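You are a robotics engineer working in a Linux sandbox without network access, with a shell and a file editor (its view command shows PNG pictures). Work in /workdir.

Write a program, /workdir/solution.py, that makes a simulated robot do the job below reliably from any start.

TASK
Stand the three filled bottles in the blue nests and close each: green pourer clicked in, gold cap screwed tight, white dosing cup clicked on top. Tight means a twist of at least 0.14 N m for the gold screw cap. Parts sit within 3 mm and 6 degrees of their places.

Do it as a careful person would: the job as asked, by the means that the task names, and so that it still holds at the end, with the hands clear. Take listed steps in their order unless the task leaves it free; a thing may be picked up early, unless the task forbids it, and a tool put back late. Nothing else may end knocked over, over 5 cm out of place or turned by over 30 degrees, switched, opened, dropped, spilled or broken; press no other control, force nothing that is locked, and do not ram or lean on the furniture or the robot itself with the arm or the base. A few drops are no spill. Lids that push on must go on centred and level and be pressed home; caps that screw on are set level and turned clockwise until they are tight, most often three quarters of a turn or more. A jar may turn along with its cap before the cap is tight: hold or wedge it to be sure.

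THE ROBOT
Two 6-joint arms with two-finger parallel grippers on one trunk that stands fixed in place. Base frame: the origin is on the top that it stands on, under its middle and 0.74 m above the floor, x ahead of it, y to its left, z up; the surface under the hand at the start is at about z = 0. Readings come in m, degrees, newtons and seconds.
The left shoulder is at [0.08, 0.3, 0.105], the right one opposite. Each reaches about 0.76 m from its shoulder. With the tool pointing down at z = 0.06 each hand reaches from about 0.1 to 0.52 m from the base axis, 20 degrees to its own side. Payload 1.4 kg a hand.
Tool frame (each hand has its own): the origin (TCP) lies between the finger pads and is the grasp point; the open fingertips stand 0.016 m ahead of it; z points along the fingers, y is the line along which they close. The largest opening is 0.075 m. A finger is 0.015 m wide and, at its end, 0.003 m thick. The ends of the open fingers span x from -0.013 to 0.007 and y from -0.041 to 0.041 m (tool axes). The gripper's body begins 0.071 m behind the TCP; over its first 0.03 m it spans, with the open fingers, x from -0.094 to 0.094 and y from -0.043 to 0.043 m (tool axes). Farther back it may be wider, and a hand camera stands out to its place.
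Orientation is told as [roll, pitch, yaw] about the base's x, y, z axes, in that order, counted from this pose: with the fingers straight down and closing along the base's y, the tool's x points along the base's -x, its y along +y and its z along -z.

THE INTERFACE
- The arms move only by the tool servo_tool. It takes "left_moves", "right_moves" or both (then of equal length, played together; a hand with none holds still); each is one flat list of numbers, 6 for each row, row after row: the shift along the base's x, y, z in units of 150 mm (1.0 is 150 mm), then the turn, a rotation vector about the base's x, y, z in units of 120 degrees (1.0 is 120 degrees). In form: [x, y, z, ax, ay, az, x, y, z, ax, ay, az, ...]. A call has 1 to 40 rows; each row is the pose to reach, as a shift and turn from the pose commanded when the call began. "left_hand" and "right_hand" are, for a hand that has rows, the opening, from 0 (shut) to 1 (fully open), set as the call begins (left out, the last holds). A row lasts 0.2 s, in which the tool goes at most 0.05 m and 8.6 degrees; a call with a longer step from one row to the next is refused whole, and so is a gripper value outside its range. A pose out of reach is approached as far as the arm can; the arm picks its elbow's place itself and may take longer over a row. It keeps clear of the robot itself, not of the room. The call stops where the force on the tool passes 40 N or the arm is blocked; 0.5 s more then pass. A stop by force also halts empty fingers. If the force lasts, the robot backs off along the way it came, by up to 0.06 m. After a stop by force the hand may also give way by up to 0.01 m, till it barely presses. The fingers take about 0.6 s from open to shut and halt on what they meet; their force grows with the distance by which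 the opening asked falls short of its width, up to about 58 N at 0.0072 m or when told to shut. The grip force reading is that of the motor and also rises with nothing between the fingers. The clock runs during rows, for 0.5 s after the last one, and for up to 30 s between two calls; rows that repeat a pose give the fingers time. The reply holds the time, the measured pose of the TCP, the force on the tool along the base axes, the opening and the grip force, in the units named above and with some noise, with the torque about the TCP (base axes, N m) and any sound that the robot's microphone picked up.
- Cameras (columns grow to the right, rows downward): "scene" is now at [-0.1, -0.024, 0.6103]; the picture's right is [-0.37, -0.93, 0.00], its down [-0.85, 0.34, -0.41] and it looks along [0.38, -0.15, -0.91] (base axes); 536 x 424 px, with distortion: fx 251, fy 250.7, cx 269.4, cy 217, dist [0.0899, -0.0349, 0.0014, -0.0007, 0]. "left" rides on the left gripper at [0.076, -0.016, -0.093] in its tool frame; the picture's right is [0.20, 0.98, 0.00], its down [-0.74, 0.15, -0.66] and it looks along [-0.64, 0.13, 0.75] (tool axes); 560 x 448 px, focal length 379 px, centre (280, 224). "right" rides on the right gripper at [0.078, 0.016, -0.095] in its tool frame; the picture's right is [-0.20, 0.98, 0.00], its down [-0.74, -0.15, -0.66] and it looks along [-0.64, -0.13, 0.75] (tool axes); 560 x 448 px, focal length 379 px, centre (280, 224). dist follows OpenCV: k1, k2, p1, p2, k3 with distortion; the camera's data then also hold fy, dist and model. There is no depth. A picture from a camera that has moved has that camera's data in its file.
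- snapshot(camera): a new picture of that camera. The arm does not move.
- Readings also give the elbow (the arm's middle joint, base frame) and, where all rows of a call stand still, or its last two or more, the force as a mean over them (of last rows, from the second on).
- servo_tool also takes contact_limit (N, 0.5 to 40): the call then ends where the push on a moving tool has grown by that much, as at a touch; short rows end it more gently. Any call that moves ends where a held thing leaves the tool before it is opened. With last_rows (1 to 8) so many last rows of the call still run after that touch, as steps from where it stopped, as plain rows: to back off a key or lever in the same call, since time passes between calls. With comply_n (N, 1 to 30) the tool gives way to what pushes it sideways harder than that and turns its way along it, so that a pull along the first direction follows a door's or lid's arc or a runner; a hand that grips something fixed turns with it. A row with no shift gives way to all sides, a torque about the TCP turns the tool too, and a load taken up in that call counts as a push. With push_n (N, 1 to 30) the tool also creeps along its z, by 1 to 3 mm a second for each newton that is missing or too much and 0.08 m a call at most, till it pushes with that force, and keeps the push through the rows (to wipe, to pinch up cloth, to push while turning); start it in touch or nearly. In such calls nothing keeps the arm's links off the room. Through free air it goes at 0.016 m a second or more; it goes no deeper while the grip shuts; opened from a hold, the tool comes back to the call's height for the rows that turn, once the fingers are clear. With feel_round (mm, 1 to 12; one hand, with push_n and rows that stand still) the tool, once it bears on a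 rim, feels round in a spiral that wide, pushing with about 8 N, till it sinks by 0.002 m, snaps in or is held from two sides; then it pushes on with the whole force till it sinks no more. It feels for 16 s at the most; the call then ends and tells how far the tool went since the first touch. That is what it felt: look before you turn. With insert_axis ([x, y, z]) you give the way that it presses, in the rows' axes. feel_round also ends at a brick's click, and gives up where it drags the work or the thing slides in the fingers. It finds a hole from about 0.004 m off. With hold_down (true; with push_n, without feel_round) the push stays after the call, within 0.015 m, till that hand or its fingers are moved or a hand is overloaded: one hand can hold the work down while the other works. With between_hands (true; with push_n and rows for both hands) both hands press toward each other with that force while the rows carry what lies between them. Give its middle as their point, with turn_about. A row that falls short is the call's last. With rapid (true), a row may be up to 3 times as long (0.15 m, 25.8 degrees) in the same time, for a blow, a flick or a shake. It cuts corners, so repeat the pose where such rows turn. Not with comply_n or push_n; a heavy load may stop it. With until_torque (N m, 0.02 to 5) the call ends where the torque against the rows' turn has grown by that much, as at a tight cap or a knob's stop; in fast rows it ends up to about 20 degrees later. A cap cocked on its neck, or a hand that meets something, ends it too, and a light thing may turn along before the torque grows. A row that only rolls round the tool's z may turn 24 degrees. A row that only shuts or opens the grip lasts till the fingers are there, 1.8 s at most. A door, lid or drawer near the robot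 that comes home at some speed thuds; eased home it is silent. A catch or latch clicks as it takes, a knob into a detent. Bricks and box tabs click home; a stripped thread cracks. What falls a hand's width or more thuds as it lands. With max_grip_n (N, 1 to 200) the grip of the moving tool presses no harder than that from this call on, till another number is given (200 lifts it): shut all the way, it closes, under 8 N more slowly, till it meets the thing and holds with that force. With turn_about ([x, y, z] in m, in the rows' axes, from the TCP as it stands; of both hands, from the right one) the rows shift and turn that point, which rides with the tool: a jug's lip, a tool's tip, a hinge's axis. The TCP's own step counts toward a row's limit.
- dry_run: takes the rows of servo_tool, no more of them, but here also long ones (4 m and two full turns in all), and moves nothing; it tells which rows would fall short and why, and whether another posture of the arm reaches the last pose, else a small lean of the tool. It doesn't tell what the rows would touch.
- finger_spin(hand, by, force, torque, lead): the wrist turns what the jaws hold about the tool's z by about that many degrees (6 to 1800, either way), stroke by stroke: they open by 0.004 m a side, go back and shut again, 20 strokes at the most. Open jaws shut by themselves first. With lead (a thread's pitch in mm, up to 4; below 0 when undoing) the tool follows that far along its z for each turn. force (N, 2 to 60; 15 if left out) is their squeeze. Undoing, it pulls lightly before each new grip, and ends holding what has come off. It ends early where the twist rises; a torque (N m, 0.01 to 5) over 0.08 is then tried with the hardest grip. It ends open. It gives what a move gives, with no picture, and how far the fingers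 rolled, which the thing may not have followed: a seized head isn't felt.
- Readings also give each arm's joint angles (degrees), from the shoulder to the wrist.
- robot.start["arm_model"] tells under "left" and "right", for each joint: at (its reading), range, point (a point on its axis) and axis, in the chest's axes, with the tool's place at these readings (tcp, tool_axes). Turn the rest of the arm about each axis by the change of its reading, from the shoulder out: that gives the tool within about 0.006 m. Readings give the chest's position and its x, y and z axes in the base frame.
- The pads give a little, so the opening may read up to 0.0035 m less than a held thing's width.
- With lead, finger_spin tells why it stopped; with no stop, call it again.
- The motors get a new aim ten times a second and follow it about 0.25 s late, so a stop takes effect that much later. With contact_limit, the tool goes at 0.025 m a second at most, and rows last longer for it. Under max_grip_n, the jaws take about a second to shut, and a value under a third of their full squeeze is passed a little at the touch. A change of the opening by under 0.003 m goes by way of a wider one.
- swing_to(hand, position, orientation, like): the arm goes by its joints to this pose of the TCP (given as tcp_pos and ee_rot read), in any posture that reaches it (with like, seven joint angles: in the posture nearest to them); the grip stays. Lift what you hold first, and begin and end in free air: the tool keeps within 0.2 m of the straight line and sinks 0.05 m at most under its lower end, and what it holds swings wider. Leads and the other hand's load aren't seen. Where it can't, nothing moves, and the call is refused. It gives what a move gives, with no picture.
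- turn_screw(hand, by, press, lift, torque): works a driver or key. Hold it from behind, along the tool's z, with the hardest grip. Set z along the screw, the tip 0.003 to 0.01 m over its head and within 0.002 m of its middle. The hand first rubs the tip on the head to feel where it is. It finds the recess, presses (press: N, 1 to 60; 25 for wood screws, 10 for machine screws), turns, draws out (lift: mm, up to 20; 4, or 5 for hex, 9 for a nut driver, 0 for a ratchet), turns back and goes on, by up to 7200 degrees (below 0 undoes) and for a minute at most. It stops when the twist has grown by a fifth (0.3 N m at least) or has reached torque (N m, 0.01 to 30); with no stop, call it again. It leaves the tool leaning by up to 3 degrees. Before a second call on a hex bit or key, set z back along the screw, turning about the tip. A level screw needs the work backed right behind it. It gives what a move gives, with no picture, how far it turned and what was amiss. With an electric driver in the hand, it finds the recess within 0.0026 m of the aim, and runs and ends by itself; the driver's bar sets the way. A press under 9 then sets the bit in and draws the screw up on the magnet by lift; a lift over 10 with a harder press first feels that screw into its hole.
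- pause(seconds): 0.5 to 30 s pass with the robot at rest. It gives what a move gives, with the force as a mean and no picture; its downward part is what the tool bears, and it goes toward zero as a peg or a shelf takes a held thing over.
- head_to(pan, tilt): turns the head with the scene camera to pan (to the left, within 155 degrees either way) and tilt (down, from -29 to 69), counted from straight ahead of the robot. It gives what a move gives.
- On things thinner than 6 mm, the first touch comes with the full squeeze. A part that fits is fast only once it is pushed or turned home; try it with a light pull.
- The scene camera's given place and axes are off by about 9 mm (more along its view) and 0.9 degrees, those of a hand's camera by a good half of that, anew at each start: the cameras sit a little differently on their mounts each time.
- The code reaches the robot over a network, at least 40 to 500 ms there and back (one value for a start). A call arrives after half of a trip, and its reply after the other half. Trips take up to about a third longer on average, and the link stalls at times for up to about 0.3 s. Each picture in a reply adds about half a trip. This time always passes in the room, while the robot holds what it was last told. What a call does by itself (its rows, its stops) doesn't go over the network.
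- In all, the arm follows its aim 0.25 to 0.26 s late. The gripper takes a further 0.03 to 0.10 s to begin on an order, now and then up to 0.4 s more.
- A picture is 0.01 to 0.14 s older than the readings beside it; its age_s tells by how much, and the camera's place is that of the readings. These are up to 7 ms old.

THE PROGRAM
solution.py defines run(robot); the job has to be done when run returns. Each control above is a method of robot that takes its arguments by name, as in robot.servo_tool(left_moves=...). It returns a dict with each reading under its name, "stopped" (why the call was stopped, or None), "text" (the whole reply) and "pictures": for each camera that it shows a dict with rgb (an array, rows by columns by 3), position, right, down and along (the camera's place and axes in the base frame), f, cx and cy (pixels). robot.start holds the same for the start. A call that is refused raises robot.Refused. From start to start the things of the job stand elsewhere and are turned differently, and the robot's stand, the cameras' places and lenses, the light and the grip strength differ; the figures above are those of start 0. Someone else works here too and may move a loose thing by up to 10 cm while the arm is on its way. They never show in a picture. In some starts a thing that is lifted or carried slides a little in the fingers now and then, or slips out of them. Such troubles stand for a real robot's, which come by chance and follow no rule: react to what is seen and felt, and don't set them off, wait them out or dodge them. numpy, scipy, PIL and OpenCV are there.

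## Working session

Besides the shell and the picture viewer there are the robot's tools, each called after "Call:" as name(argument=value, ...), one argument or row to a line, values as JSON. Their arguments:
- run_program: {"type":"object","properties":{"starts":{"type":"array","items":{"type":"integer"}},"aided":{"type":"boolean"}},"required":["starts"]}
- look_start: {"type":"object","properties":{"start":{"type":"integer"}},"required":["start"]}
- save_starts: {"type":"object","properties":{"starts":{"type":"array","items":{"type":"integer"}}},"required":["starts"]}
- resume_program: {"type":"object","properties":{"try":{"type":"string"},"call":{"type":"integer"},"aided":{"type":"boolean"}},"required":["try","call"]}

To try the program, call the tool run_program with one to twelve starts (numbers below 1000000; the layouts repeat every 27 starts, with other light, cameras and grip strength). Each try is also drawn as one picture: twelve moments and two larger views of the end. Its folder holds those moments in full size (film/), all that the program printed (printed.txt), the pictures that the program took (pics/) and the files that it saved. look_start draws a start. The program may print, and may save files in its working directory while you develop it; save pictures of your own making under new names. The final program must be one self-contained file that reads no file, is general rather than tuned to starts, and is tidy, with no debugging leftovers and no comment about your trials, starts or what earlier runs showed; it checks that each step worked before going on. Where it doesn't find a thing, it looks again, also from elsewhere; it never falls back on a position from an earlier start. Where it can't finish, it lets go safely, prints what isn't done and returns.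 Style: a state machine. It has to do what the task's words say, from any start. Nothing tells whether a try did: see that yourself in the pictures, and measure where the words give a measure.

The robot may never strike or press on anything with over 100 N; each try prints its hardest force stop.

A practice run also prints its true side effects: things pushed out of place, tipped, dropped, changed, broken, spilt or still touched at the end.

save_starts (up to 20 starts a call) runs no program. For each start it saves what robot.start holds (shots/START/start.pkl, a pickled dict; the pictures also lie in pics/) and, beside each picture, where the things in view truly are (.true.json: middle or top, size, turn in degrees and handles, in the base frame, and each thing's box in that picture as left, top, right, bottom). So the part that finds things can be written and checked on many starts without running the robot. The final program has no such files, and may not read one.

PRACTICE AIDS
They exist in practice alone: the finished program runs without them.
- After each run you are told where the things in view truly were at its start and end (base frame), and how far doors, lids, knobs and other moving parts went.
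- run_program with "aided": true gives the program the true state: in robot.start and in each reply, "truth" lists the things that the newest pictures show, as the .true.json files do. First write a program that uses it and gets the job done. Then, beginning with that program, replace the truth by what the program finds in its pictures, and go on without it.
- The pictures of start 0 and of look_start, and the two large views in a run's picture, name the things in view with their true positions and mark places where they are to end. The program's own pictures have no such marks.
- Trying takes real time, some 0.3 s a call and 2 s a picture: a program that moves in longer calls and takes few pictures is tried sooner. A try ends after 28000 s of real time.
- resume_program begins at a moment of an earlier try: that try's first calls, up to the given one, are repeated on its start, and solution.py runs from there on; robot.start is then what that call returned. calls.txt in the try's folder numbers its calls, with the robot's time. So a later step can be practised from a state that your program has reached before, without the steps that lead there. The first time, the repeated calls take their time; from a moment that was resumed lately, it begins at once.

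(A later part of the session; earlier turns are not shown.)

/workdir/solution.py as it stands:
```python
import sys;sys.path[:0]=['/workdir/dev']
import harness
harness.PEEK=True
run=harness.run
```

Call:
run_program(
  starts=[42,6,7,9,10,11,12,13],
  aided=true,
)

```text
start 42: the program ran to its end; ended at 1367 s after 809 calls; force stops 0; side effects: none; picture: runs/029_start42/film.png
truly, at the start (base frame, m): filled amber bottle middle [0.162, -0.018, 0.047], turned -84.0 degrees; filled amber bottle middle [0.047, 0.116, 0.047], turned -105.0 degrees; filled amber bottle middle [-0.055, -0.099, 0.047], turned -59.0 degrees; green pourer middle [0.119, -0.526, 0.013], turned 171.0 degrees; gold screw cap middle [0.184, -0.535, 0.016], turned 171.0 degrees; white dosing cup middle [0.249, -0.545, 0.017], turned 171.0 degrees; green pourer middle [0.109, -0.591, 0.013], turned 171.0 degrees; gold screw cap middle [0.174, -0.601, 0.016], turned 171.0 degrees; white dosing cup middle [0.239, -0.611, 0.017], turned 171.0 degrees; green pourer middle [0.099, -0.656, 0.013], turned 171.0 degrees; gold screw cap middle [0.164, -0.666, 0.016], turned 171.0 degrees; white dosing cup middle [0.23, -0.676, 0.017], turned 171.0 degrees; grey closure tray middle [0.174, -0.601, 0.006], turned -99.0 degrees
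truly, at the end (base frame, m): filled amber bottle middle [0.144, -0.35, 0.055], turned 133.0 degrees; filled amber bottle middle [0.144, -0.15, 0.055], turned 158.0 degrees; white dosing cup middle [0.144, -0.35, 0.103], turned 178.0 degrees; white dosing cup middle [0.144, -0.15, 0.103], turned -75.0 degrees; grey closure tray middle [0.174, -0.601, 0.006], turned -99.0 degrees; leaflet middle [0.412, -0.16, 0.133], turned -100.0 degrees; blue keeper plate middle [0.225, 0.88, 0.02], turned -86.0 degrees
All three bottles stand closed in their nests.

start 6: the program ran to its end; ended at 1078 s after 742 calls; force stops 0; side effects: none; picture: runs/029_start6/film.png
truly, at the start (base frame, m): filled amber bottle middle [0.198, 0.06, 0.047], turned -92.0 degrees; filled amber bottle middle [0.119, 0.159, 0.047], turned -123.0 degrees; filled amber bottle middle [0.108, -0.033, 0.047], turned -121.0 degrees; green pourer middle [0.159, -0.51, 0.013], turned -152.0 degrees; gold screw cap middle [0.217, -0.479, 0.016], turned -152.0 degrees; white dosing cup middle [0.275, -0.447, 0.017], turned -152.0 degrees; green pourer middle [0.19, -0.568, 0.013], turned -152.0 degrees; gold screw cap middle [0.248, -0.537, 0.016], turned -152.0 degrees; white dosing cup middle [0.306, -0.505, 0.017], turned -152.0 degrees; green pourer middle [0.222, -0.626, 0.013], turned -152.0 degrees; gold screw cap middle [0.28, -0.595, 0.016], turned -152.0 degrees; white dosing cup middle [0.338, -0.564, 0.017], turned -152.0 degrees; grey closure tray middle [0.248, -0.537, 0.006], turned -62.0 degrees; leaflet middle [0.435, -0.102, 0.133], turned -103.0 degrees
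truly, at the end (base frame, m): filled amber bottle middle [0.195, -0.2, 0.055], turned -135.0 degrees; filled amber bottle middle [0.195, -0.1, 0.055], turned -68.0 degrees; filled amber bottle middle [0.195, -0.299, 0.055], turned 134.0 degrees; white dosing cup middle [0.195, -0.299, 0.103], turned -133.0 degrees; white dosing cup middle [0.195, -0.2, 0.103], turned -93.0 degrees; white dosing cup middle [0.195, -0.1, 0.103], turned -69.0 degrees; grey closure tray middle [0.248, -0.537, 0.006], turned -62.0 degrees
All three bottles stand closed in their nests.

start 7: the program ran to its end; ended at 1088 s after 688 calls; force stops 0; side effects: none; picture: runs/029_start7/film.png
truly, at the start (base frame, m): filled amber bottle middle [0.204, 0.066, 0.047], turned -55.0 degrees; filled amber bottle middle [0.273, 0.065, 0.047], turned -122.0 degrees; filled amber bottle middle [0.135, -0.02, 0.047], turned -77.0 degrees; green pourer middle [0.098, -0.499, 0.013], turned -174.0 degrees; gold screw cap middle [0.163, -0.491, 0.016], turned -174.0 degrees; white dosing cup middle [0.229, -0.484, 0.017], turned -174.0 degrees; green pourer middle [0.105, -0.564, 0.013], turned -174.0 degrees; gold screw cap middle [0.171, -0.557, 0.016], turned -174.0 degrees; white dosing cup middle [0.236, -0.55, 0.017], turned -174.0 degrees; green pourer middle [0.112, -0.63, 0.013], turned -174.0 degrees; gold screw cap middle [0.178, -0.623, 0.016], turned -174.0 degrees; white dosing cup middle [0.243, -0.616, 0.017], turned -174.0 degrees; grey closure tray middle [0.171, -0.557, 0.006], turned -84.0 degrees
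truly, at the end (base frame, m): filled amber bottle middle [0.195, -0.2, 0.055], turned -47.0 degrees; filled amber bottle middle [0.194, -0.099, 0.055], turned -136.0 degrees; filled amber bottle middle [0.194, -0.3, 0.055], turned 177.0 degrees; white dosing cup middle [0.194, -0.3, 0.103], turned -140.0 degrees; white dosing cup middle [0.195, -0.2, 0.103], turned -93.0 degrees; white dosing cup middle [0.194, -0.099, 0.103], turned -68.0 degrees; grey closure tray middle [0.171, -0.557, 0.006], turned -84.0 degrees; leaflet middle [0.388, -0.19, 0.133], turned -93.0 degrees
All three bottles stand closed in their nests.

start 9: the program ran to its end; ended at 1292 s after 696 calls; force stops 0; side effects: none; picture: runs/029_start9/film.png
truly, at the start (base frame, m): filled amber bottle middle [0.341, 0.057, 0.047], turned -94.0 degrees; filled amber bottle middle [0.184, 0.133, 0.047], turned -91.0 degrees; filled amber bottle middle [0.115, 0.016, 0.047], turned -53.0 degrees; green pourer middle [0.035, -0.45, 0.013], turned 173.0 degrees; gold screw cap middle [0.101, -0.458, 0.016], turned 173.0 degrees; green pourer middle [0.028, -0.516, 0.013], turned 173.0 degrees; gold screw cap middle [0.093, -0.524, 0.016], turned 173.0 degrees; green pourer middle [0.02, -0.581, 0.013], turned 173.0 degrees; gold screw cap middle [0.085, -0.589, 0.016], turned 173.0 degrees; white dosing cup middle [0.151, -0.597, 0.017], turned 173.0 degrees; leaflet middle [0.447, -0.26, 0.133], turned -101.0 degrees; grey closure tray middle [0.093, -0.524, 0.006], turned -97.0 degrees
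truly, at the end (base frame, m): filled amber bottle middle [0.195, -0.201, 0.055], turned -94.0 degrees; filled amber bottle middle [0.194, -0.1, 0.055], turned -68.0 degrees; filled amber bottle middle [0.195, -0.3, 0.055], turned -159.0 degrees; white dosing cup middle [0.195, -0.3, 0.103], turned -151.0 degrees; white dosing cup middle [0.195, -0.201, 0.103], turned -98.0 degrees; white dosing cup middle [0.194, -0.1, 0.103], turned -72.0 degrees; grey closure tray middle [0.093, -0.524, 0.006], turned -97.0 degrees; leaflet middle [0.447, -0.26, 0.133], turned -101.0 degrees
All three bottles stand closed in their nests.

start 10: the program ran to its end; ended at 1059 s after 753 calls; force stops 0; side effects: none; picture: runs/029_start10/film.png
truly, at the start (base frame, m): filled amber bottle middle [0.265, 0.083, 0.047], turned -51.0 degrees; filled amber bottle middle [0.187, 0.014, 0.047], turned -149.0 degrees; filled amber bottle middle [0.126, -0.021, 0.047], turned -80.0 degrees; green pourer middle [0.127, -0.463, 0.013], turned -159.0 degrees; gold screw cap middle [0.189, -0.439, 0.016], turned -159.0 degrees; white dosing cup middle [0.25, -0.416, 0.017], turned -159.0 degrees; green pourer middle [0.151, -0.524, 0.013], turned -159.0 degrees; gold screw cap middle [0.212, -0.501, 0.016], turned -159.0 degrees; white dosing cup middle [0.274, -0.477, 0.017], turned -159.0 degrees; green pourer middle [0.174, -0.586, 0.013], turned -159.0 degrees; gold screw cap middle [0.236, -0.562, 0.016], turned -159.0 degrees; white dosing cup middle [0.298, -0.539, 0.017], turned -159.0 degrees; grey closure tray middle [0.212, -0.501, 0.006], turned -69.0 degrees
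truly, at the end (base frame, m): filled amber bottle middle [0.195, -0.199, 0.055], turned -92.0 degrees; filled amber bottle middle [0.195, -0.299, 0.055], turned -137.0 degrees; white dosing cup middle [0.195, -0.299, 0.103], turned -141.0 degrees; white dosing cup middle [0.195, -0.199, 0.103], turned -93.0 degrees; grey closure tray middle [0.212, -0.501, 0.006], turned -69.0 degrees
All three bottles stand closed in their nests.

start 11: the program ran to its end; ended at 1017 s after 722 calls; force stops 0; side effects: none; picture: runs/029_start11/film.png
truly, at the start (base frame, m): filled amber bottle middle [0.214, -0.068, 0.047], turned -89.0 degrees; filled amber bottle middle [0.103, 0.063, 0.047], turned -96.0 degrees; filled amber bottle middle [0.008, -0.093, 0.047], turned -78.0 degrees; green pourer middle [0.086, -0.507, 0.013], turned 150.0 degrees; gold screw cap middle [0.143, -0.54, 0.016], turned 150.0 degrees; white dosing cup middle [0.2, -0.572, 0.017], turned 150.0 degrees; green pourer middle [0.053, -0.564, 0.013], turned 150.0 degrees; gold screw cap middle [0.11, -0.597, 0.016], turned 150.0 degrees; white dosing cup middle [0.167, -0.63, 0.017], turned 150.0 degrees; green pourer middle [0.02, -0.621, 0.013], turned 150.0 degrees; gold screw cap middle [0.077, -0.654, 0.016], turned 150.0 degrees; white dosing cup middle [0.135, -0.687, 0.017], turned 150.0 degrees; leaflet middle [0.439, -0.183, 0.133], turned -106.0 degrees; grey closure tray middle [0.11, -0.597, 0.006], turned -120.0 degrees
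truly, at the end (base frame, m): filled amber bottle middle [0.195, -0.35, 0.055], turned 132.0 degrees; filled amber bottle middle [0.195, -0.15, 0.055], turned -159.0 degrees; white dosing cup middle [0.195, -0.35, 0.103], turned -174.0 degrees; white dosing cup middle [0.195, -0.15, 0.103], turned -93.0 degrees; grey closure tray middle [0.11, -0.597, 0.006], turned -120.0 degrees; leaflet middle [0.439, -0.183, 0.133], turned -106.0 degrees
All three bottles stand closed in their nests.

start 12: the program ran to its end; ended at 1180 s after 717 calls; force stops 0; side effects: none; picture: runs/029_start12/film.png
truly, at the start (base frame, m): filled amber bottle middle [0.199, -0.02, 0.047], turned -74.0 degrees; filled amber bottle middle [0.201, 0.105, 0.047], turned -132.0 degrees; filled amber bottle middle [0.104, -0.066, 0.047], turned -53.0 degrees; green pourer middle [0.016, -0.491, 0.013], turned -160.0 degrees; gold screw cap middle [0.078, -0.469, 0.016], turned -160.0 degrees; white dosing cup middle [0.14, -0.447, 0.017], turned -160.0 degrees; green pourer middle [0.038, -0.553, 0.013], turned -160.0 degrees; gold screw cap middle [0.1, -0.531, 0.016], turned -160.0 degrees; white dosing cup middle [0.162, -0.509, 0.017], turned -160.0 degrees; green pourer middle [0.06, -0.615, 0.013], turned -160.0 degrees; gold screw cap middle [0.122, -0.593, 0.016], turned -160.0 degrees; white dosing cup middle [0.184, -0.571, 0.017], turned -160.0 degrees; leaflet middle [0.481, -0.184, 0.133], turned -81.0 degrees; grey closure tray middle [0.1, -0.531, 0.006], turned -70.0 degrees
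truly, at the end (base frame, m): filled amber bottle middle [0.195, -0.2, 0.055], turned -105.0 degrees; filled amber bottle middle [0.194, -0.1, 0.055], turned -158.0 degrees; filled amber bottle middle [0.196, -0.3, 0.055], turned -160.0 degrees; white dosing cup middle [0.195, -0.2, 0.103], turned -79.0 degrees; white dosing cup middle [0.194, -0.1, 0.103], turned -57.0 degrees; grey closure tray middle [0.1, -0.531, 0.006], turned -70.0 degrees; leaflet middle [0.481, -0.184, 0.133], turned -81.0 degrees
All three bottles stand closed in their nests.

start 13: the program ran to its end; ended at 1184 s after 735 calls; force stops 0; side effects: none; picture: runs/029_start13/film.png
truly, at the start (base frame, m): filled amber bottle middle [0.229, 0.013, 0.047], turned -74.0 degrees; filled amber bottle middle [0.104, 0.13, 0.047], turned -147.0 degrees; filled amber bottle middle [0.152, -0.002, 0.047], turned -108.0 degrees; green pourer middle [0.077, -0.459, 0.013], turned -173.0 degrees; gold screw cap middle [0.142, -0.451, 0.016], turned -173.0 degrees; white dosing cup middle [0.208, -0.443, 0.017], turned -173.0 degrees; green pourer middle [0.085, -0.525, 0.013], turned -173.0 degrees; gold screw cap middle [0.15, -0.516, 0.016], turned -173.0 degrees; white dosing cup middle [0.216, -0.508, 0.017], turned -173.0 degrees; green pourer middle [0.093, -0.59, 0.013], turned -173.0 degrees; gold screw cap middle [0.159, -0.582, 0.016], turned -173.0 degrees; white dosing cup middle [0.224, -0.574, 0.017], turned -173.0 degrees; grey closure tray middle [0.15, -0.516, 0.006], turned -83.0 degrees
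truly, at the end (base frame, m): filled amber bottle middle [0.194, -0.199, 0.055], turned -114.0 degrees; filled amber bottle middle [0.194, -0.1, 0.055], turned -135.0 degrees; filled amber bottle middle [0.195, -0.3, 0.055], turned -157.0 degrees; white dosing cup middle [0.195, -0.3, 0.103], turned -144.0 degrees; white dosing cup middle [0.194, -0.199, 0.103], turned -82.0 degrees; white dosing cup middle [0.194, -0.1, 0.103], turned -72.0 degrees; grey closure tray middle [0.15, -0.516, 0.006], turned -83.0 degrees; leaflet middle [0.419, -0.169, 0.133], turned -91.0 degrees
All three bottles stand closed in their nests.
```

```bash
cd /workdir; python dev/summ.py 029
```

```text
029_start10  B B B P P P Cs4TsTs Cws4TsTs Cws4TsTs D D Dw turn [539, 540, 540]
029_start11  B B B(-30) P P P CsssTsTs CsssTsTs CsssTsTs D D D turn [540, 540, 541]
029_start12  B B B P Pw P CsssTsTs CsssTsTs Cws4TsTs D Dww^ Dw turn [540, 540, 540]
029_start13  B B B P P P Cs4TsTs Cs4TsTs Cs4TsTs D D D turn [540, 541, 541]
029_start42  B B B P P P Cs7TsTs Cs7Tss CwsssTsTs D D Dww turn [541, 540, 539]
029_start6  B B B P P P CsssTsTs CsssTsTs CsssTsTs D D D turn [541, 537, 540]
029_start7  B B B P P P CsssTsTs CsssTsTs CsssTsTs D D D turn [539, 540, 540]
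029_start9  B B B P P P CsssTsTs CsssTsTs CsssTsTs D D D turn [540, 540, 539]
```

```bash
cd /workdir && ls && wc -l src/*.py && cat dev/build.py && ls tries 2>/dev/null | tail -5
```

```text
dev
pics
runs
shots
solution.py
src
start0
  121 src/p1_kin.py
  293 src/p2_vision.py
  206 src/p3_calib.py
  261 src/p4_arm.py
  634 src/p5_job.py
 1515 total
"""build.py [dev]: write solution.py from src/ (or the tracing stub)."""
import sys,glob,re
if sys.argv[1:]==['dev']:
    open('/workdir/solution.py','w').write("import sys;sys.path[:0]=['/workdir/dev']\nimport harness\nharness.PEEK=True\nrun=harness.run\n")
else:
    text='\n\n'.join(''.join(l for l in open(f) if '# build: drop' not in l).strip('\n')+'\n' for f in sorted(glob.glob('/workdir/src/p*.py')))
    compile(text,'solution.py','exec')
    open(sys.argv[1] if sys.argv[1:] else '/workdir/solution.py','w').write(text)
    print(len(text.split('\n')),'lines')
```

```bash
cd /workdir && cat src/p1_kin.py src/p2_vision.py
```

```text
"""Stand three bottles in their nests and close each with pourer, screw cap and dosing cup."""
import heapq
import re
from functools import cached_property
from itertools import product

import cv2
import numpy as np
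from scipy.optimize import least_squares
from scipy.spatial.transform import Rotation

rad, deg, norm = np.radians, np.degrees, np.linalg.norm
UP = np.array([0.0, 0.0, 1.0])


# ---------------------------------------------------------------- arm geometry
# Joint vectors are (azimuth, shoulder, elbow, wrist pitch, wrist yaw, roll), alike for both arms.

TOOL_DOWN = np.diag([-1.0, 1.0, -1.0])
SHOULDER, UPPER_ARM, FOREARM, WRIST_LINK = (0.02, 0.105), 0.264, (0.245, 0.06), 0.074
WRIST_TO_TCP = np.array([0.044, 0.0, 0.1662])
JOINT_LOW, JOINT_HIGH = rad([-145, -86, -86, -176, -86, -115]), rad([145, 116, 83, -3, 86, 115])
JOINT_STIFFNESS = np.array([80.0, 80.0, 80.0, 10.0, 10.0, 10.0])


def turn(vector):
    return Rotation.from_rotvec(vector).as_matrix()


def turn_between(new, old):
    return Rotation.from_matrix(new @ np.swapaxes(old, -1, -2)).as_rotvec()


def about(axis, angle):
    """Rotation matrices about base axis 0, 1 or 2, for any array of angles."""
    angle = np.asarray(angle, float)
    i, j = (axis + 1) % 3, (axis + 2) % 3
    out = np.zeros(angle.shape + (3, 3))
    out[..., axis, axis] = 1
    out[..., i, i] = out[..., j, j] = np.cos(angle)
    out[..., j, i] = np.sin(angle)
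    out[..., i, j] = -np.sin(angle)
    return out


def tool_down(yaw, pitch=0.0):
    """Fingers down; a negative pitch swings the tips away from the hand camera."""
    return about(2, yaw) @ about(1, pitch) @ TOOL_DOWN


def yaw_of(rot):
    return np.arctan2(-rot[0, 1], rot[1, 1])


def apply(rot, vector):
    return (rot @ np.asarray(vector, float)[..., None])[..., 0]


def unit(vector):
    return vector / norm(vector, axis=-1, keepdims=True)


def wrap(angle):
    return (angle + np.pi) % (2 * np.pi) - np.pi


class Chain:
    """Kinematics of one arm; all methods take single poses or arrays of them."""

    def __init__(self, hand):
        self.side = 1 if hand == "left" else -1
        self.base = np.array([0.06, 0.3 * self.side, 0.0])

    def links(self, q):
        """Shoulder, elbow, wrist pitch joint, wrist centre, and the frames of the links after them."""
        swing = about(2, q[..., 0])
        frames = [swing @ about(1, q[..., 1:n].sum(-1)) for n in (2, 3, 4)]
        frames.append(frames[2] @ about(0, q[..., 4]) @ about(2, q[..., 5]) @ TOOL_DOWN)
        points = [self.base + swing @ [SHOULDER[0], 0, SHOULDER[1]]]
        for frame, link in zip(frames, ([0, 0, UPPER_ARM], [FOREARM[0], 0, FOREARM[1]], [0, 0, -WRIST_LINK])):
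            points.append(points[-1] + frame @ link)
        return points, frames

    def pose(self, q):
        points, frames = self.links(q)
        return points[3] + frames[3] @ WRIST_TO_TCP, frames[3]

    def joints(self, position, rot):
        """Inverse kinematics; NaN where the arm is too short."""
        wrist = position - rot @ WRIST_TO_TCP - self.base
        azimuth = np.arctan2(wrist[..., 1], wrist[..., 0])
        local = about(2, -azimuth) @ rot @ TOOL_DOWN
        pitch = np.arctan2(local[..., 0, 2], local[..., 2, 2])
        yaw = -np.arcsin(np.clip(local[..., 1, 2], -1, 1))
        roll = np.arctan2(local[..., 1, 0], local[..., 1, 1])
        out = np.hypot(wrist[..., 0], wrist[..., 1]) + WRIST_LINK * np.sin(pitch) - SHOULDER[0]
        up = wrist[..., 2] + WRIST_LINK * np.cos(pitch) - SHOULDER[1]
        fore = np.hypot(*FOREARM)
        cosine = (out ** 2 + up ** 2 - UPPER_ARM ** 2 - fore ** 2) / (2 * UPPER_ARM * fore)
        bend = np.arccos(np.where(np.abs(cosine) <= 1, cosine, np.nan))
        shoulder = np.arctan2(out, up) - np.arctan2(fore * np.sin(bend), UPPER_ARM + fore * np.cos(bend))
        elbow = bend - np.arctan2(*FOREARM)
        return np.stack([azimuth, shoulder, elbow, pitch - shoulder - elbow, yaw, roll], -1)

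    def jacobian(self, q):
        """Rows: the TCP's shift and turn for a unit turn of each joint."""
        points, frames = self.links(q)
        tcp = points[3] + frames[3] @ WRIST_TO_TCP
        axes = np.array([UP] + [frames[0][:, 1]] * 3 + [frames[2][:, 0], -frames[3][:, 2]])
        return np.c_[np.cross(axes, tcp - np.array([self.base] + points + points[3:])), axes]

    def polar(self, radius, azimuth, height):
        return self.base + np.stack([radius * np.cos(azimuth), radius * np.sin(azimuth), height], -1)

    def bearing(self, point):
        offset = np.asarray(point)[..., :2] - self.base[:2]
        return norm(offset, axis=-1), np.arctan2(offset[..., 1], offset[..., 0])


def within_limits(q, slack=0.0):
    return np.all((q >= JOINT_LOW - slack) & (q <= JOINT_HIGH + slack), axis=-1)
from p1_kin import *  # build: drop


# ---------------------------------------------------------------- the things

class Shape:
    """A turned part. Profiles are (radius, height) in mm: convex pieces give its outline, and core the stretch by
    whose tint it is known. Rims are rings on its wall, each with the sign of the change of shade above it."""

    def __init__(self, kind, pieces, core, tint, contrast, rims=(), floor=0.0, bulk=None):
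        self.kind, self.tint, self.contrast, self.floor = kind, tint, contrast, floor * 1e-3
        self.pieces = [np.array(piece) * 1e-3 for piece in pieces]
        self.bulk = [np.array(piece) * 1e-3 for piece in bulk or pieces]
        self.rims = [(np.array([[radius, z]]) * 1e-3, sign) for radius, z, sign in rims]
        self.core = np.array(core) * 1e-3
        self.middle = self.core[:, 1].mean()
        self.radius, self.height = np.concatenate(self.bulk).max(0)


NECK, SHOULDER_SLOPE = [(11.65, 75), (11.55, 92.9)], [(17.75, 66.6), (16.95, 69.1), (15.45, 72.1), (11.2, 75)]
BOTTLE_LOOKS = ("bottle", [NECK, SHOULDER_SLOPE], [(17.5, 66), (11.5, 93)], 0.85, 0.45)
BOTTLE_BULK = [NECK, [(17.5, 0)] + SHOULDER_SLOPE]
POURER_HEAD, POURER_PLUG = [(10.5, 8.5), (10.65, 16.8), (9.9, 17.7)], [(7.55, 0), (8.5, 1.5), (8.8, 9)]
SHAPES = {shape.kind: shape for shape in (
    Shape("nest", [[(27.8, 7.1), (27.85, 32.15)]], [(28, 30), (28, 32)], 0.14, 0.16),
    Shape(*BOTTLE_LOOKS, bulk=BOTTLE_BULK),
    Shape("pourer", [POURER_HEAD, POURER_PLUG], [(9, 1), (10.5, 18)], 0.08, 0.12, floor=4),
    Shape("cap", [[(14.25, 0.6), (14.2, 22.65), (12.8, 23.5)]], [(14, 1), (13.7, 23)], 0.012, 0.05, floor=4),
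    Shape("cup", [[(18, -0.3), (16.8, 24), (15.75, 25.3)]], [(16.7, 18), (16.7, 25)], -0.25, 0.15,
          rims=[(16.85, 24.2, 1)], floor=4))}
CLOSE_SHAPES = dict(
    SHAPES, bottle=Shape(*BOTTLE_LOOKS, rims=[(17.75, 6, -1)], bulk=BOTTLE_BULK),
    cup=Shape("cup", [[(18, -0.3), (16.8, 24), (15.75, 25.3)]], [(16.7, 18), (16.7, 25)], -0.7, 0.15,
              rims=[(17.45, 8, 1), (17.35, 16, 1), (16.85, 24.2, 1)], floor=4))
MOUNTED_SHAPES = dict(CLOSE_SHAPES, bottle=SHAPES["bottle"],
                      pourer=Shape("pourer", [POURER_HEAD], [(10.5, 9), (10.5, 18)], 0.08, 0.12))
SHOULDER_RING = Shape("bottle", [NECK, SHOULDER_SLOPE], [(19.5, 66), (19.5, 68)], 0.6, 0.45)
CIRCLE = np.stack([np.cos(np.arange(64) * np.pi / 32), np.sin(np.arange(64) * np.pi / 32)], -1)

# The gripper in tool axes; finger points count y from the pad's face.
FINGERTIP = np.array([6.7, 1.4, 16.0]) * 1e-3
FINGER = [np.array(piece) * 1e-3 for piece in (
    [(6.7, 0, 16), (6.7, 3, 16), (-4, 0, 16), (-4, 3, 16), (8.2, 7, -12), (8.2, 0, -12), (-20, 0, -12)],
    [(8.2, 7, -12), (8.2, 0, -12), (-20, 0, -12), (8, 22.5, -48.7), (8, 27, -72), (9, 0, -72), (-55, 0, -72)])]


def axes_round(axis):
    first = unit(np.cross(axis, [1.0, 0, 0] if abs(axis[0]) < 0.8 else [0, 1.0, 0]))
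    return np.stack([first, np.cross(axis, first), axis])


class Picture:
    """One hand camera picture. Points are in the camera's axes unless said otherwise."""

    def __init__(self, data):
        self.rgb = np.array(data["rgb"], np.uint8)
        self.focal, self.centre = data["f"], np.array([data["cx"], data["cy"]])
        self.size = np.array(self.rgb.shape[1::-1])
        self.hidden = np.zeros(self.rgb.shape[:2], np.uint8)
        self.gradients = {}

    def release(self):
        """Drop the images derived from the picture; they are worked out again if they are needed."""
        self.gradients = {}
        for name in ("balanced", "tints"):
            self.__dict__.pop(name, None)

    def project(self, points):
        return points[..., :2] / np.maximum(points[..., 2:], 1e-3) * self.focal + self.centre

    def rays(self, pixels):
        flat = (np.asarray(pixels, float) - self.centre) / self.focal
        return np.concatenate([flat, np.ones_like(flat[..., :1])], -1)

    def sample(self, image, pixels):
        grid = (pixels - 0.5).astype(np.float32)
        return cv2.remap(image, grid[..., 0], grid[..., 1], cv2.INTER_LINEAR, borderMode=cv2.BORDER_REPLICATE)

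    def shows(self, pixels, hidden=None):
        inside = np.all((pixels > 2) & (pixels < self.size - 2), -1)
        index = np.clip(pixels, 0, self.size - 1).astype(int)
        return inside & ((self.hidden if hidden is None else hidden)[index[..., 1], index[..., 0]] == 0)

    def covered(self, bodies, margin=2):
        """The hidden mask with the convex hulls of some sets of points added."""
        mask = np.zeros_like(self.hidden)
        for points in bodies:
            hull = cv2.convexHull(np.clip(self.project(points) - 0.5, -4e3, 4e3).astype(np.float32))
            cv2.fillConvexPoly(mask, np.round(hull * 8).astype(np.int32), 1, shift=3)
        disc = cv2.getStructuringElement(cv2.MORPH_ELLIPSE, (2 * margin + 1,) * 2)
        return self.hidden | cv2.dilate(mask, disc)

    @cached_property
    def balanced(self):
        """The colours with the bench's grey taken as 1."""
        pixels = self.rgb[::4, ::4][self.hidden[::4, ::4] == 0].astype(np.float32)
        level = pixels.mean(1)
        plain = (level >= np.median(level)) & (np.ptp(pixels, axis=1) < 0.45 * level)
        return self.rgb / np.maximum(np.median(pixels[plain] if plain.sum() > 50 else pixels, 0), 10)

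    @cached_property
    def tints(self):
        """For each kind, an image that is high on things of that kind."""
        red, green, blue = cv2.split(cv2.GaussianBlur(self.balanced, (0, 0), 0.8))
        total = red + green + blue + 0.3
        return {"nest": (blue - np.maximum(red, 0.8 * green)) * 1.5 / total,
                "pourer": (green - np.maximum(red, blue)) * 2 / total,
                "cap": (np.minimum(red, green) - blue) * 2 / total,
                "bottle": -np.log(blue + 0.12) + 3 * np.clip((red - green) / total, -0.1, 0.1),
                "cup": np.log(np.minimum(np.minimum(red, green), blue) + 0.1)}

    def shade(self, kind):
        """An image in which a clear edge of a thing of that kind steps up by about 1 a pixel toward the thing."""
        red, green, blue = cv2.split(self.balanced)
        if kind == "cap":
            return 80 * (np.minimum(red, green) - blue) / (red + green + blue + 0.5)
        if kind == "bottle":
            return -10 * (green ** 2.2 + blue ** 2.2)
        weights = {"nest": (-14, 0, 12), "pourer": (-21, 36, -15), "cup": (12, 10, 6)}[kind]
        return self.balanced @ np.array(weights, np.float32)

    def steps(self, kind, pixels, normals, signs):
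        """How steeply the shade changes across the normals: in the sense of the signs, or either way for 0."""
        if kind not in self.gradients:
            shade = cv2.GaussianBlur(self.shade(kind), (0, 0), 0.7)
            self.gradients[kind] = np.stack(np.gradient(shade)[::-1], -1)
        rise = -np.sum(self.sample(self.gradients[kind], pixels) * normals, -1)
        return np.where(signs == 0, np.abs(rise), signs * rise)

    def edges(self, kind, pixels, normals, signs, reach, hidden):
        """Distance along each normal to the nearest strong edge, and that edge's strength."""
        marks = np.arange(-reach - 0.5, reach + 0.51, 0.5)
        normals, along = normals[:, None], normals[:, None, ::-1] * [-1, 1]
        line = pixels[:, None] + marks[:, None] * normals
        slope = sum(self.steps(kind, line + k * along, normals, signs[:, None]) for k in (-1, 0, 1)) / 3
        rows = np.arange(len(slope))
        peak = np.argmax((slope * np.exp(-0.5 * (marks / (0.9 * reach)) ** 2))[:, 1:-1], 1) + 1
        for _ in range(2):
            uphill = (slope[rows, peak + 1] > slope[rows, peak]) * 1 - (slope[rows, peak - 1] > slope[rows, peak])
            peak = np.clip(peak + uphill, 1, len(marks) - 2)
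        before, best, after = (slope[rows, peak + k] for k in (-1, 0, 1))
        offset = marks[peak] + 0.25 * np.clip((before - after) / np.minimum(before - 2 * best + after, -1e-6), -2, 2)
        return offset, np.clip(best, 0, 1) * self.shows(pixels + offset[:, None] * normals[:, 0], hidden)


def solid(piece, foot, axis):
    """Points on a turned profile that stands at foot."""
    rings = np.concatenate([np.c_[CIRCLE * radius, np.full(len(CIRCLE), z)] for radius, z in piece])
    return foot + rings @ axes_round(axis)


def outline(picture, shape, foot, axis):
    """Points, about 2.5 pixels apart, where the shape shows an edge, with their normals in the picture and signs."""
    loops = []
    for piece in shape.pieces + [ring for ring, _ in shape.rims]:
        corners = solid(piece, foot, axis)
        corners = corners[cv2.convexHull(picture.project(corners).astype(np.float32), returnPoints=False)[:, 0]]
        pixels = picture.project(corners)
        sides = np.roll(pixels, -1, 0) - pixels
        lengths = norm(sides, axis=1) + 1e-9
        normals = sides[:, ::-1] * [1, -1] / lengths[:, None]
        normals *= np.sign(np.sum(normals * (pixels - pixels.mean(0))))
        ends = np.r_[0, np.cumsum(lengths)]
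        marks = np.linspace(0, ends[-1], int(np.clip(ends[-1] / 2.5, 20, 160)), endpoint=False)
        side = np.searchsorted(ends, marks, "right") - 1
        share = ((marks - ends[side]) / lengths[side])[:, None]
        points = corners[side] * (1 - share) + np.roll(corners, -1, 0)[side] * share
        loops.append((points, normals[side], normals, np.sum(pixels * normals, 1)))
    signs = [int(shape.kind != "cup")] * len(shape.pieces) + [sign for _, sign in shape.rims]
    kept = []
    for i, (points, normals, _, _) in enumerate(loops):
        if i < len(shape.pieces):
            outside = [(picture.project(points) @ other[2].T - other[3]).max(1) for other in loops[:len(shape.pieces)]]
            keep = np.all([gap > (j < i) for j, gap in enumerate(outside) if j != i] + [points[:, 2] > 0], 0)
        else:
            keep = np.sum(unit(points - points.mean(0)) * unit(np.cross(axis, np.cross(axis, points))), 1) > 0.45
        kept.append((points[keep], normals[keep], np.full(keep.sum(), signs[i])))
    return [np.concatenate(column) for column in zip(*kept)]


def scan(picture, shape, foot, axis, spans, hidden=None):
    """The foot at which the outline meets the most edges, among shifts of up to plus or minus each span."""
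    points, normals, signs = outline(picture, shape, foot, axis)
    if len(points) < 8:
        return foot
    step = 1.3 * norm(foot + axis * shape.middle) / picture.focal
    shares = [np.linspace(-1, 1, 2 * int(norm(span) / step) + 3) for span in spans]
    shares = np.stack(np.meshgrid(*shares), -1).reshape(-1, len(spans))
    scores = []
    for shifts in np.array_split(shares @ spans, len(shares) // 2000 + 1):
        pixels = picture.project((points[::2] + shifts[:, None]).astype(np.float32))
        visible = picture.shows(pixels, hidden)
        strength = np.clip(picture.steps(shape.kind, pixels, normals[::2], signs[::2]), -1, 1)
        scores.append(np.sum(strength * visible, 1) / (visible.sum(1) + 0.1 * len(points)))
    return foot + shares[np.argmax(np.concatenate(scores) - 0.01 * norm(shares, axis=1))] @ spans


class Fit:
    """A shape fitted to the edges in a picture: its foot and axis, how well they are known, and the match.

    If level, the foot keeps its height along the axis; lean is about how far the axis may be off."""

    def __init__(self, picture, shape, foot, axis, hidden=None, reaches=(2.5, 2, 2), level=False, lean=1e-5):
        prior = np.diag([0.03 ** -2] * 3 + [lean ** -2] * 3)
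        prior[:3, :3] += level * np.outer(axis, axis) / 2e-5 ** 2
        self.picture, self.shape, self.foot, self.axis = picture, shape, foot, axis
        self.match = self.seen = 0.0
        moved = np.zeros(6)
        for reach in reaches:
            points, normals, signs = outline(picture, shape, self.foot, self.axis)
            if len(points) < 8 or self.middle[2] < 0.04:
                self.match = 0.0
                return
            pixels = picture.project(points)
            offset, strength = picture.edges(shape.kind, pixels, normals, signs, reach, hidden)
            slopes = np.c_[normals, -np.sum(normals * points[:, :2] / points[:, 2:], 1)] * picture.focal / points[:, 2:]
            slopes = np.c_[slopes, np.cross(points - self.foot, slopes)]
            shift = np.zeros(6)
            for scale in (reach / 2, reach / 3, reach / 3):
                weight = strength / (1 + ((offset - slopes @ shift) / scale) ** 2) ** 2
                information = slopes.T @ (slopes * weight[:, None])
                shift = np.linalg.solve(information + prior, slopes.T @ (weight * offset) - prior @ moved)
            moved += shift
            self.foot, self.axis, self.information = foot + moved[:3], turn(moved[3:]) @ axis, information[:3, :3] + np.eye(3)
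            visible = picture.shows(pixels, hidden)
            hits = (np.abs(offset - slopes @ shift) < 0.9) * np.minimum(2 * strength, 1)
            self.seen, self.match = visible.mean(), np.sum(hits * visible) / max(visible.sum(), 1)
        inside = picture.project(solid(shape.core * [0.8, 1], self.foot, self.axis))
        inside = inside[picture.shows(inside, hidden)]
        if len(inside) < 8 or np.median(picture.sample(picture.tints[shape.kind], inside[None])) < shape.tint:
            self.match = 0.0

    @property
    def middle(self):
        return self.foot + self.axis * self.shape.middle

    @property
    def spread(self):
        """The covariance of the place; the distance, read from the size, is the least sure."""
        return (np.linalg.inv(self.information) + np.eye(3) * (0.0012 * norm(self.middle)) ** 2
                + np.outer(self.middle, self.middle) * 0.012 ** 2)

    def good(self, seen=0.5):
        return self.match > 0.62 and self.seen > seen


def notice(picture, shape, up, height, floor):
    """Rough feet of upright things of one kind on a level plane, best first, found by their colour.

    up is the vertical in camera axes and height the camera's height; floor is that of the plane."""
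    tint = picture.tints[shape.kind]
    level = axes_round(up)
    pixels = np.stack(np.meshgrid(np.arange(1.5, picture.size[0], 3), np.arange(1.5, picture.size[1], 3)), -1).reshape(-1, 2)
    busy = cv2.dilate(tint, np.ones((9, 9))) - cv2.blur(tint, (101, 101))
    rays = picture.rays(pixels)
    fall = -rays @ up
    keep = (fall > 0.3) & (picture.sample(busy, pixels[None])[0] > 0.4 * shape.contrast if len(pixels) < 32000 else True)
    drop = height - floor - shape.middle
    middles = (rays[keep] * (drop / fall[keep])[:, None]) @ level[:2].T
    if drop < 0.03 or not len(middles):
        return []
    spokes = CIRCLE[::3]
    scales = drop / (height - floor - shape.core[:, 1])
    extent = middles @ spokes.T * scales[:, None, None] + (shape.core[:, 0] * scales)[:, None, None]
    ring = extent.argmax(0)
    centres, radii = middles[:, None] * scales[ring][..., None], (shape.core[:, 0] * scales)[ring][..., None]
    inner, outer = (picture.project((centres + radii * k * spokes) @ level[:2] - drop * up) for k in (0.78, 1.25))
    visible = picture.shows(inner) & picture.shows(outer)
    step = np.clip((picture.sample(tint, inner) - picture.sample(tint, outer)) / shape.contrast, -1, 1)
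    score = np.sum(step * visible, 1) / np.maximum(visible.sum(1), 0.7 * len(spokes))
    score += 0.05 * np.mean(visible * np.abs(step), 1)
    feet = []
    while len(feet) < 8 and score.max() > 0.5:
        best = middles[score.argmax()]
        near = norm(middles - best, axis=1) < 1.5 * shape.radius
        top = near & (score > score.max() - 0.05)
        feet.append(middles[top].mean(0) @ level[:2] - (height - floor) * up)
        score[near] = 0
    return feet


def find_fingertip(grey, guess):
    """The topmost point of the dark finger near a guessed pixel, or None."""
    left, top = np.maximum(np.round(guess).astype(int) - 50, 0)
    window = cv2.resize(cv2.GaussianBlur(grey, (0, 0), 0.7)[top:top + 120, left:left + 100], None, fx=4, fy=4)
    dark = window < (np.percentile(window, 4) + np.percentile(window, 70)) / 2
    count, labels = cv2.connectedComponents(dark.astype(np.uint8))
    if count < 2 or not labels[-1].any():
        return None
    rows, columns = np.nonzero(labels == np.bincount(labels[-1])[1:].argmax() + 1)
    if rows.min() == 0:
        return None
    return np.array([(columns[rows < rows.min() + 10].mean() + 0.5) / 4 + left, rows.min() / 4 + top])
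```

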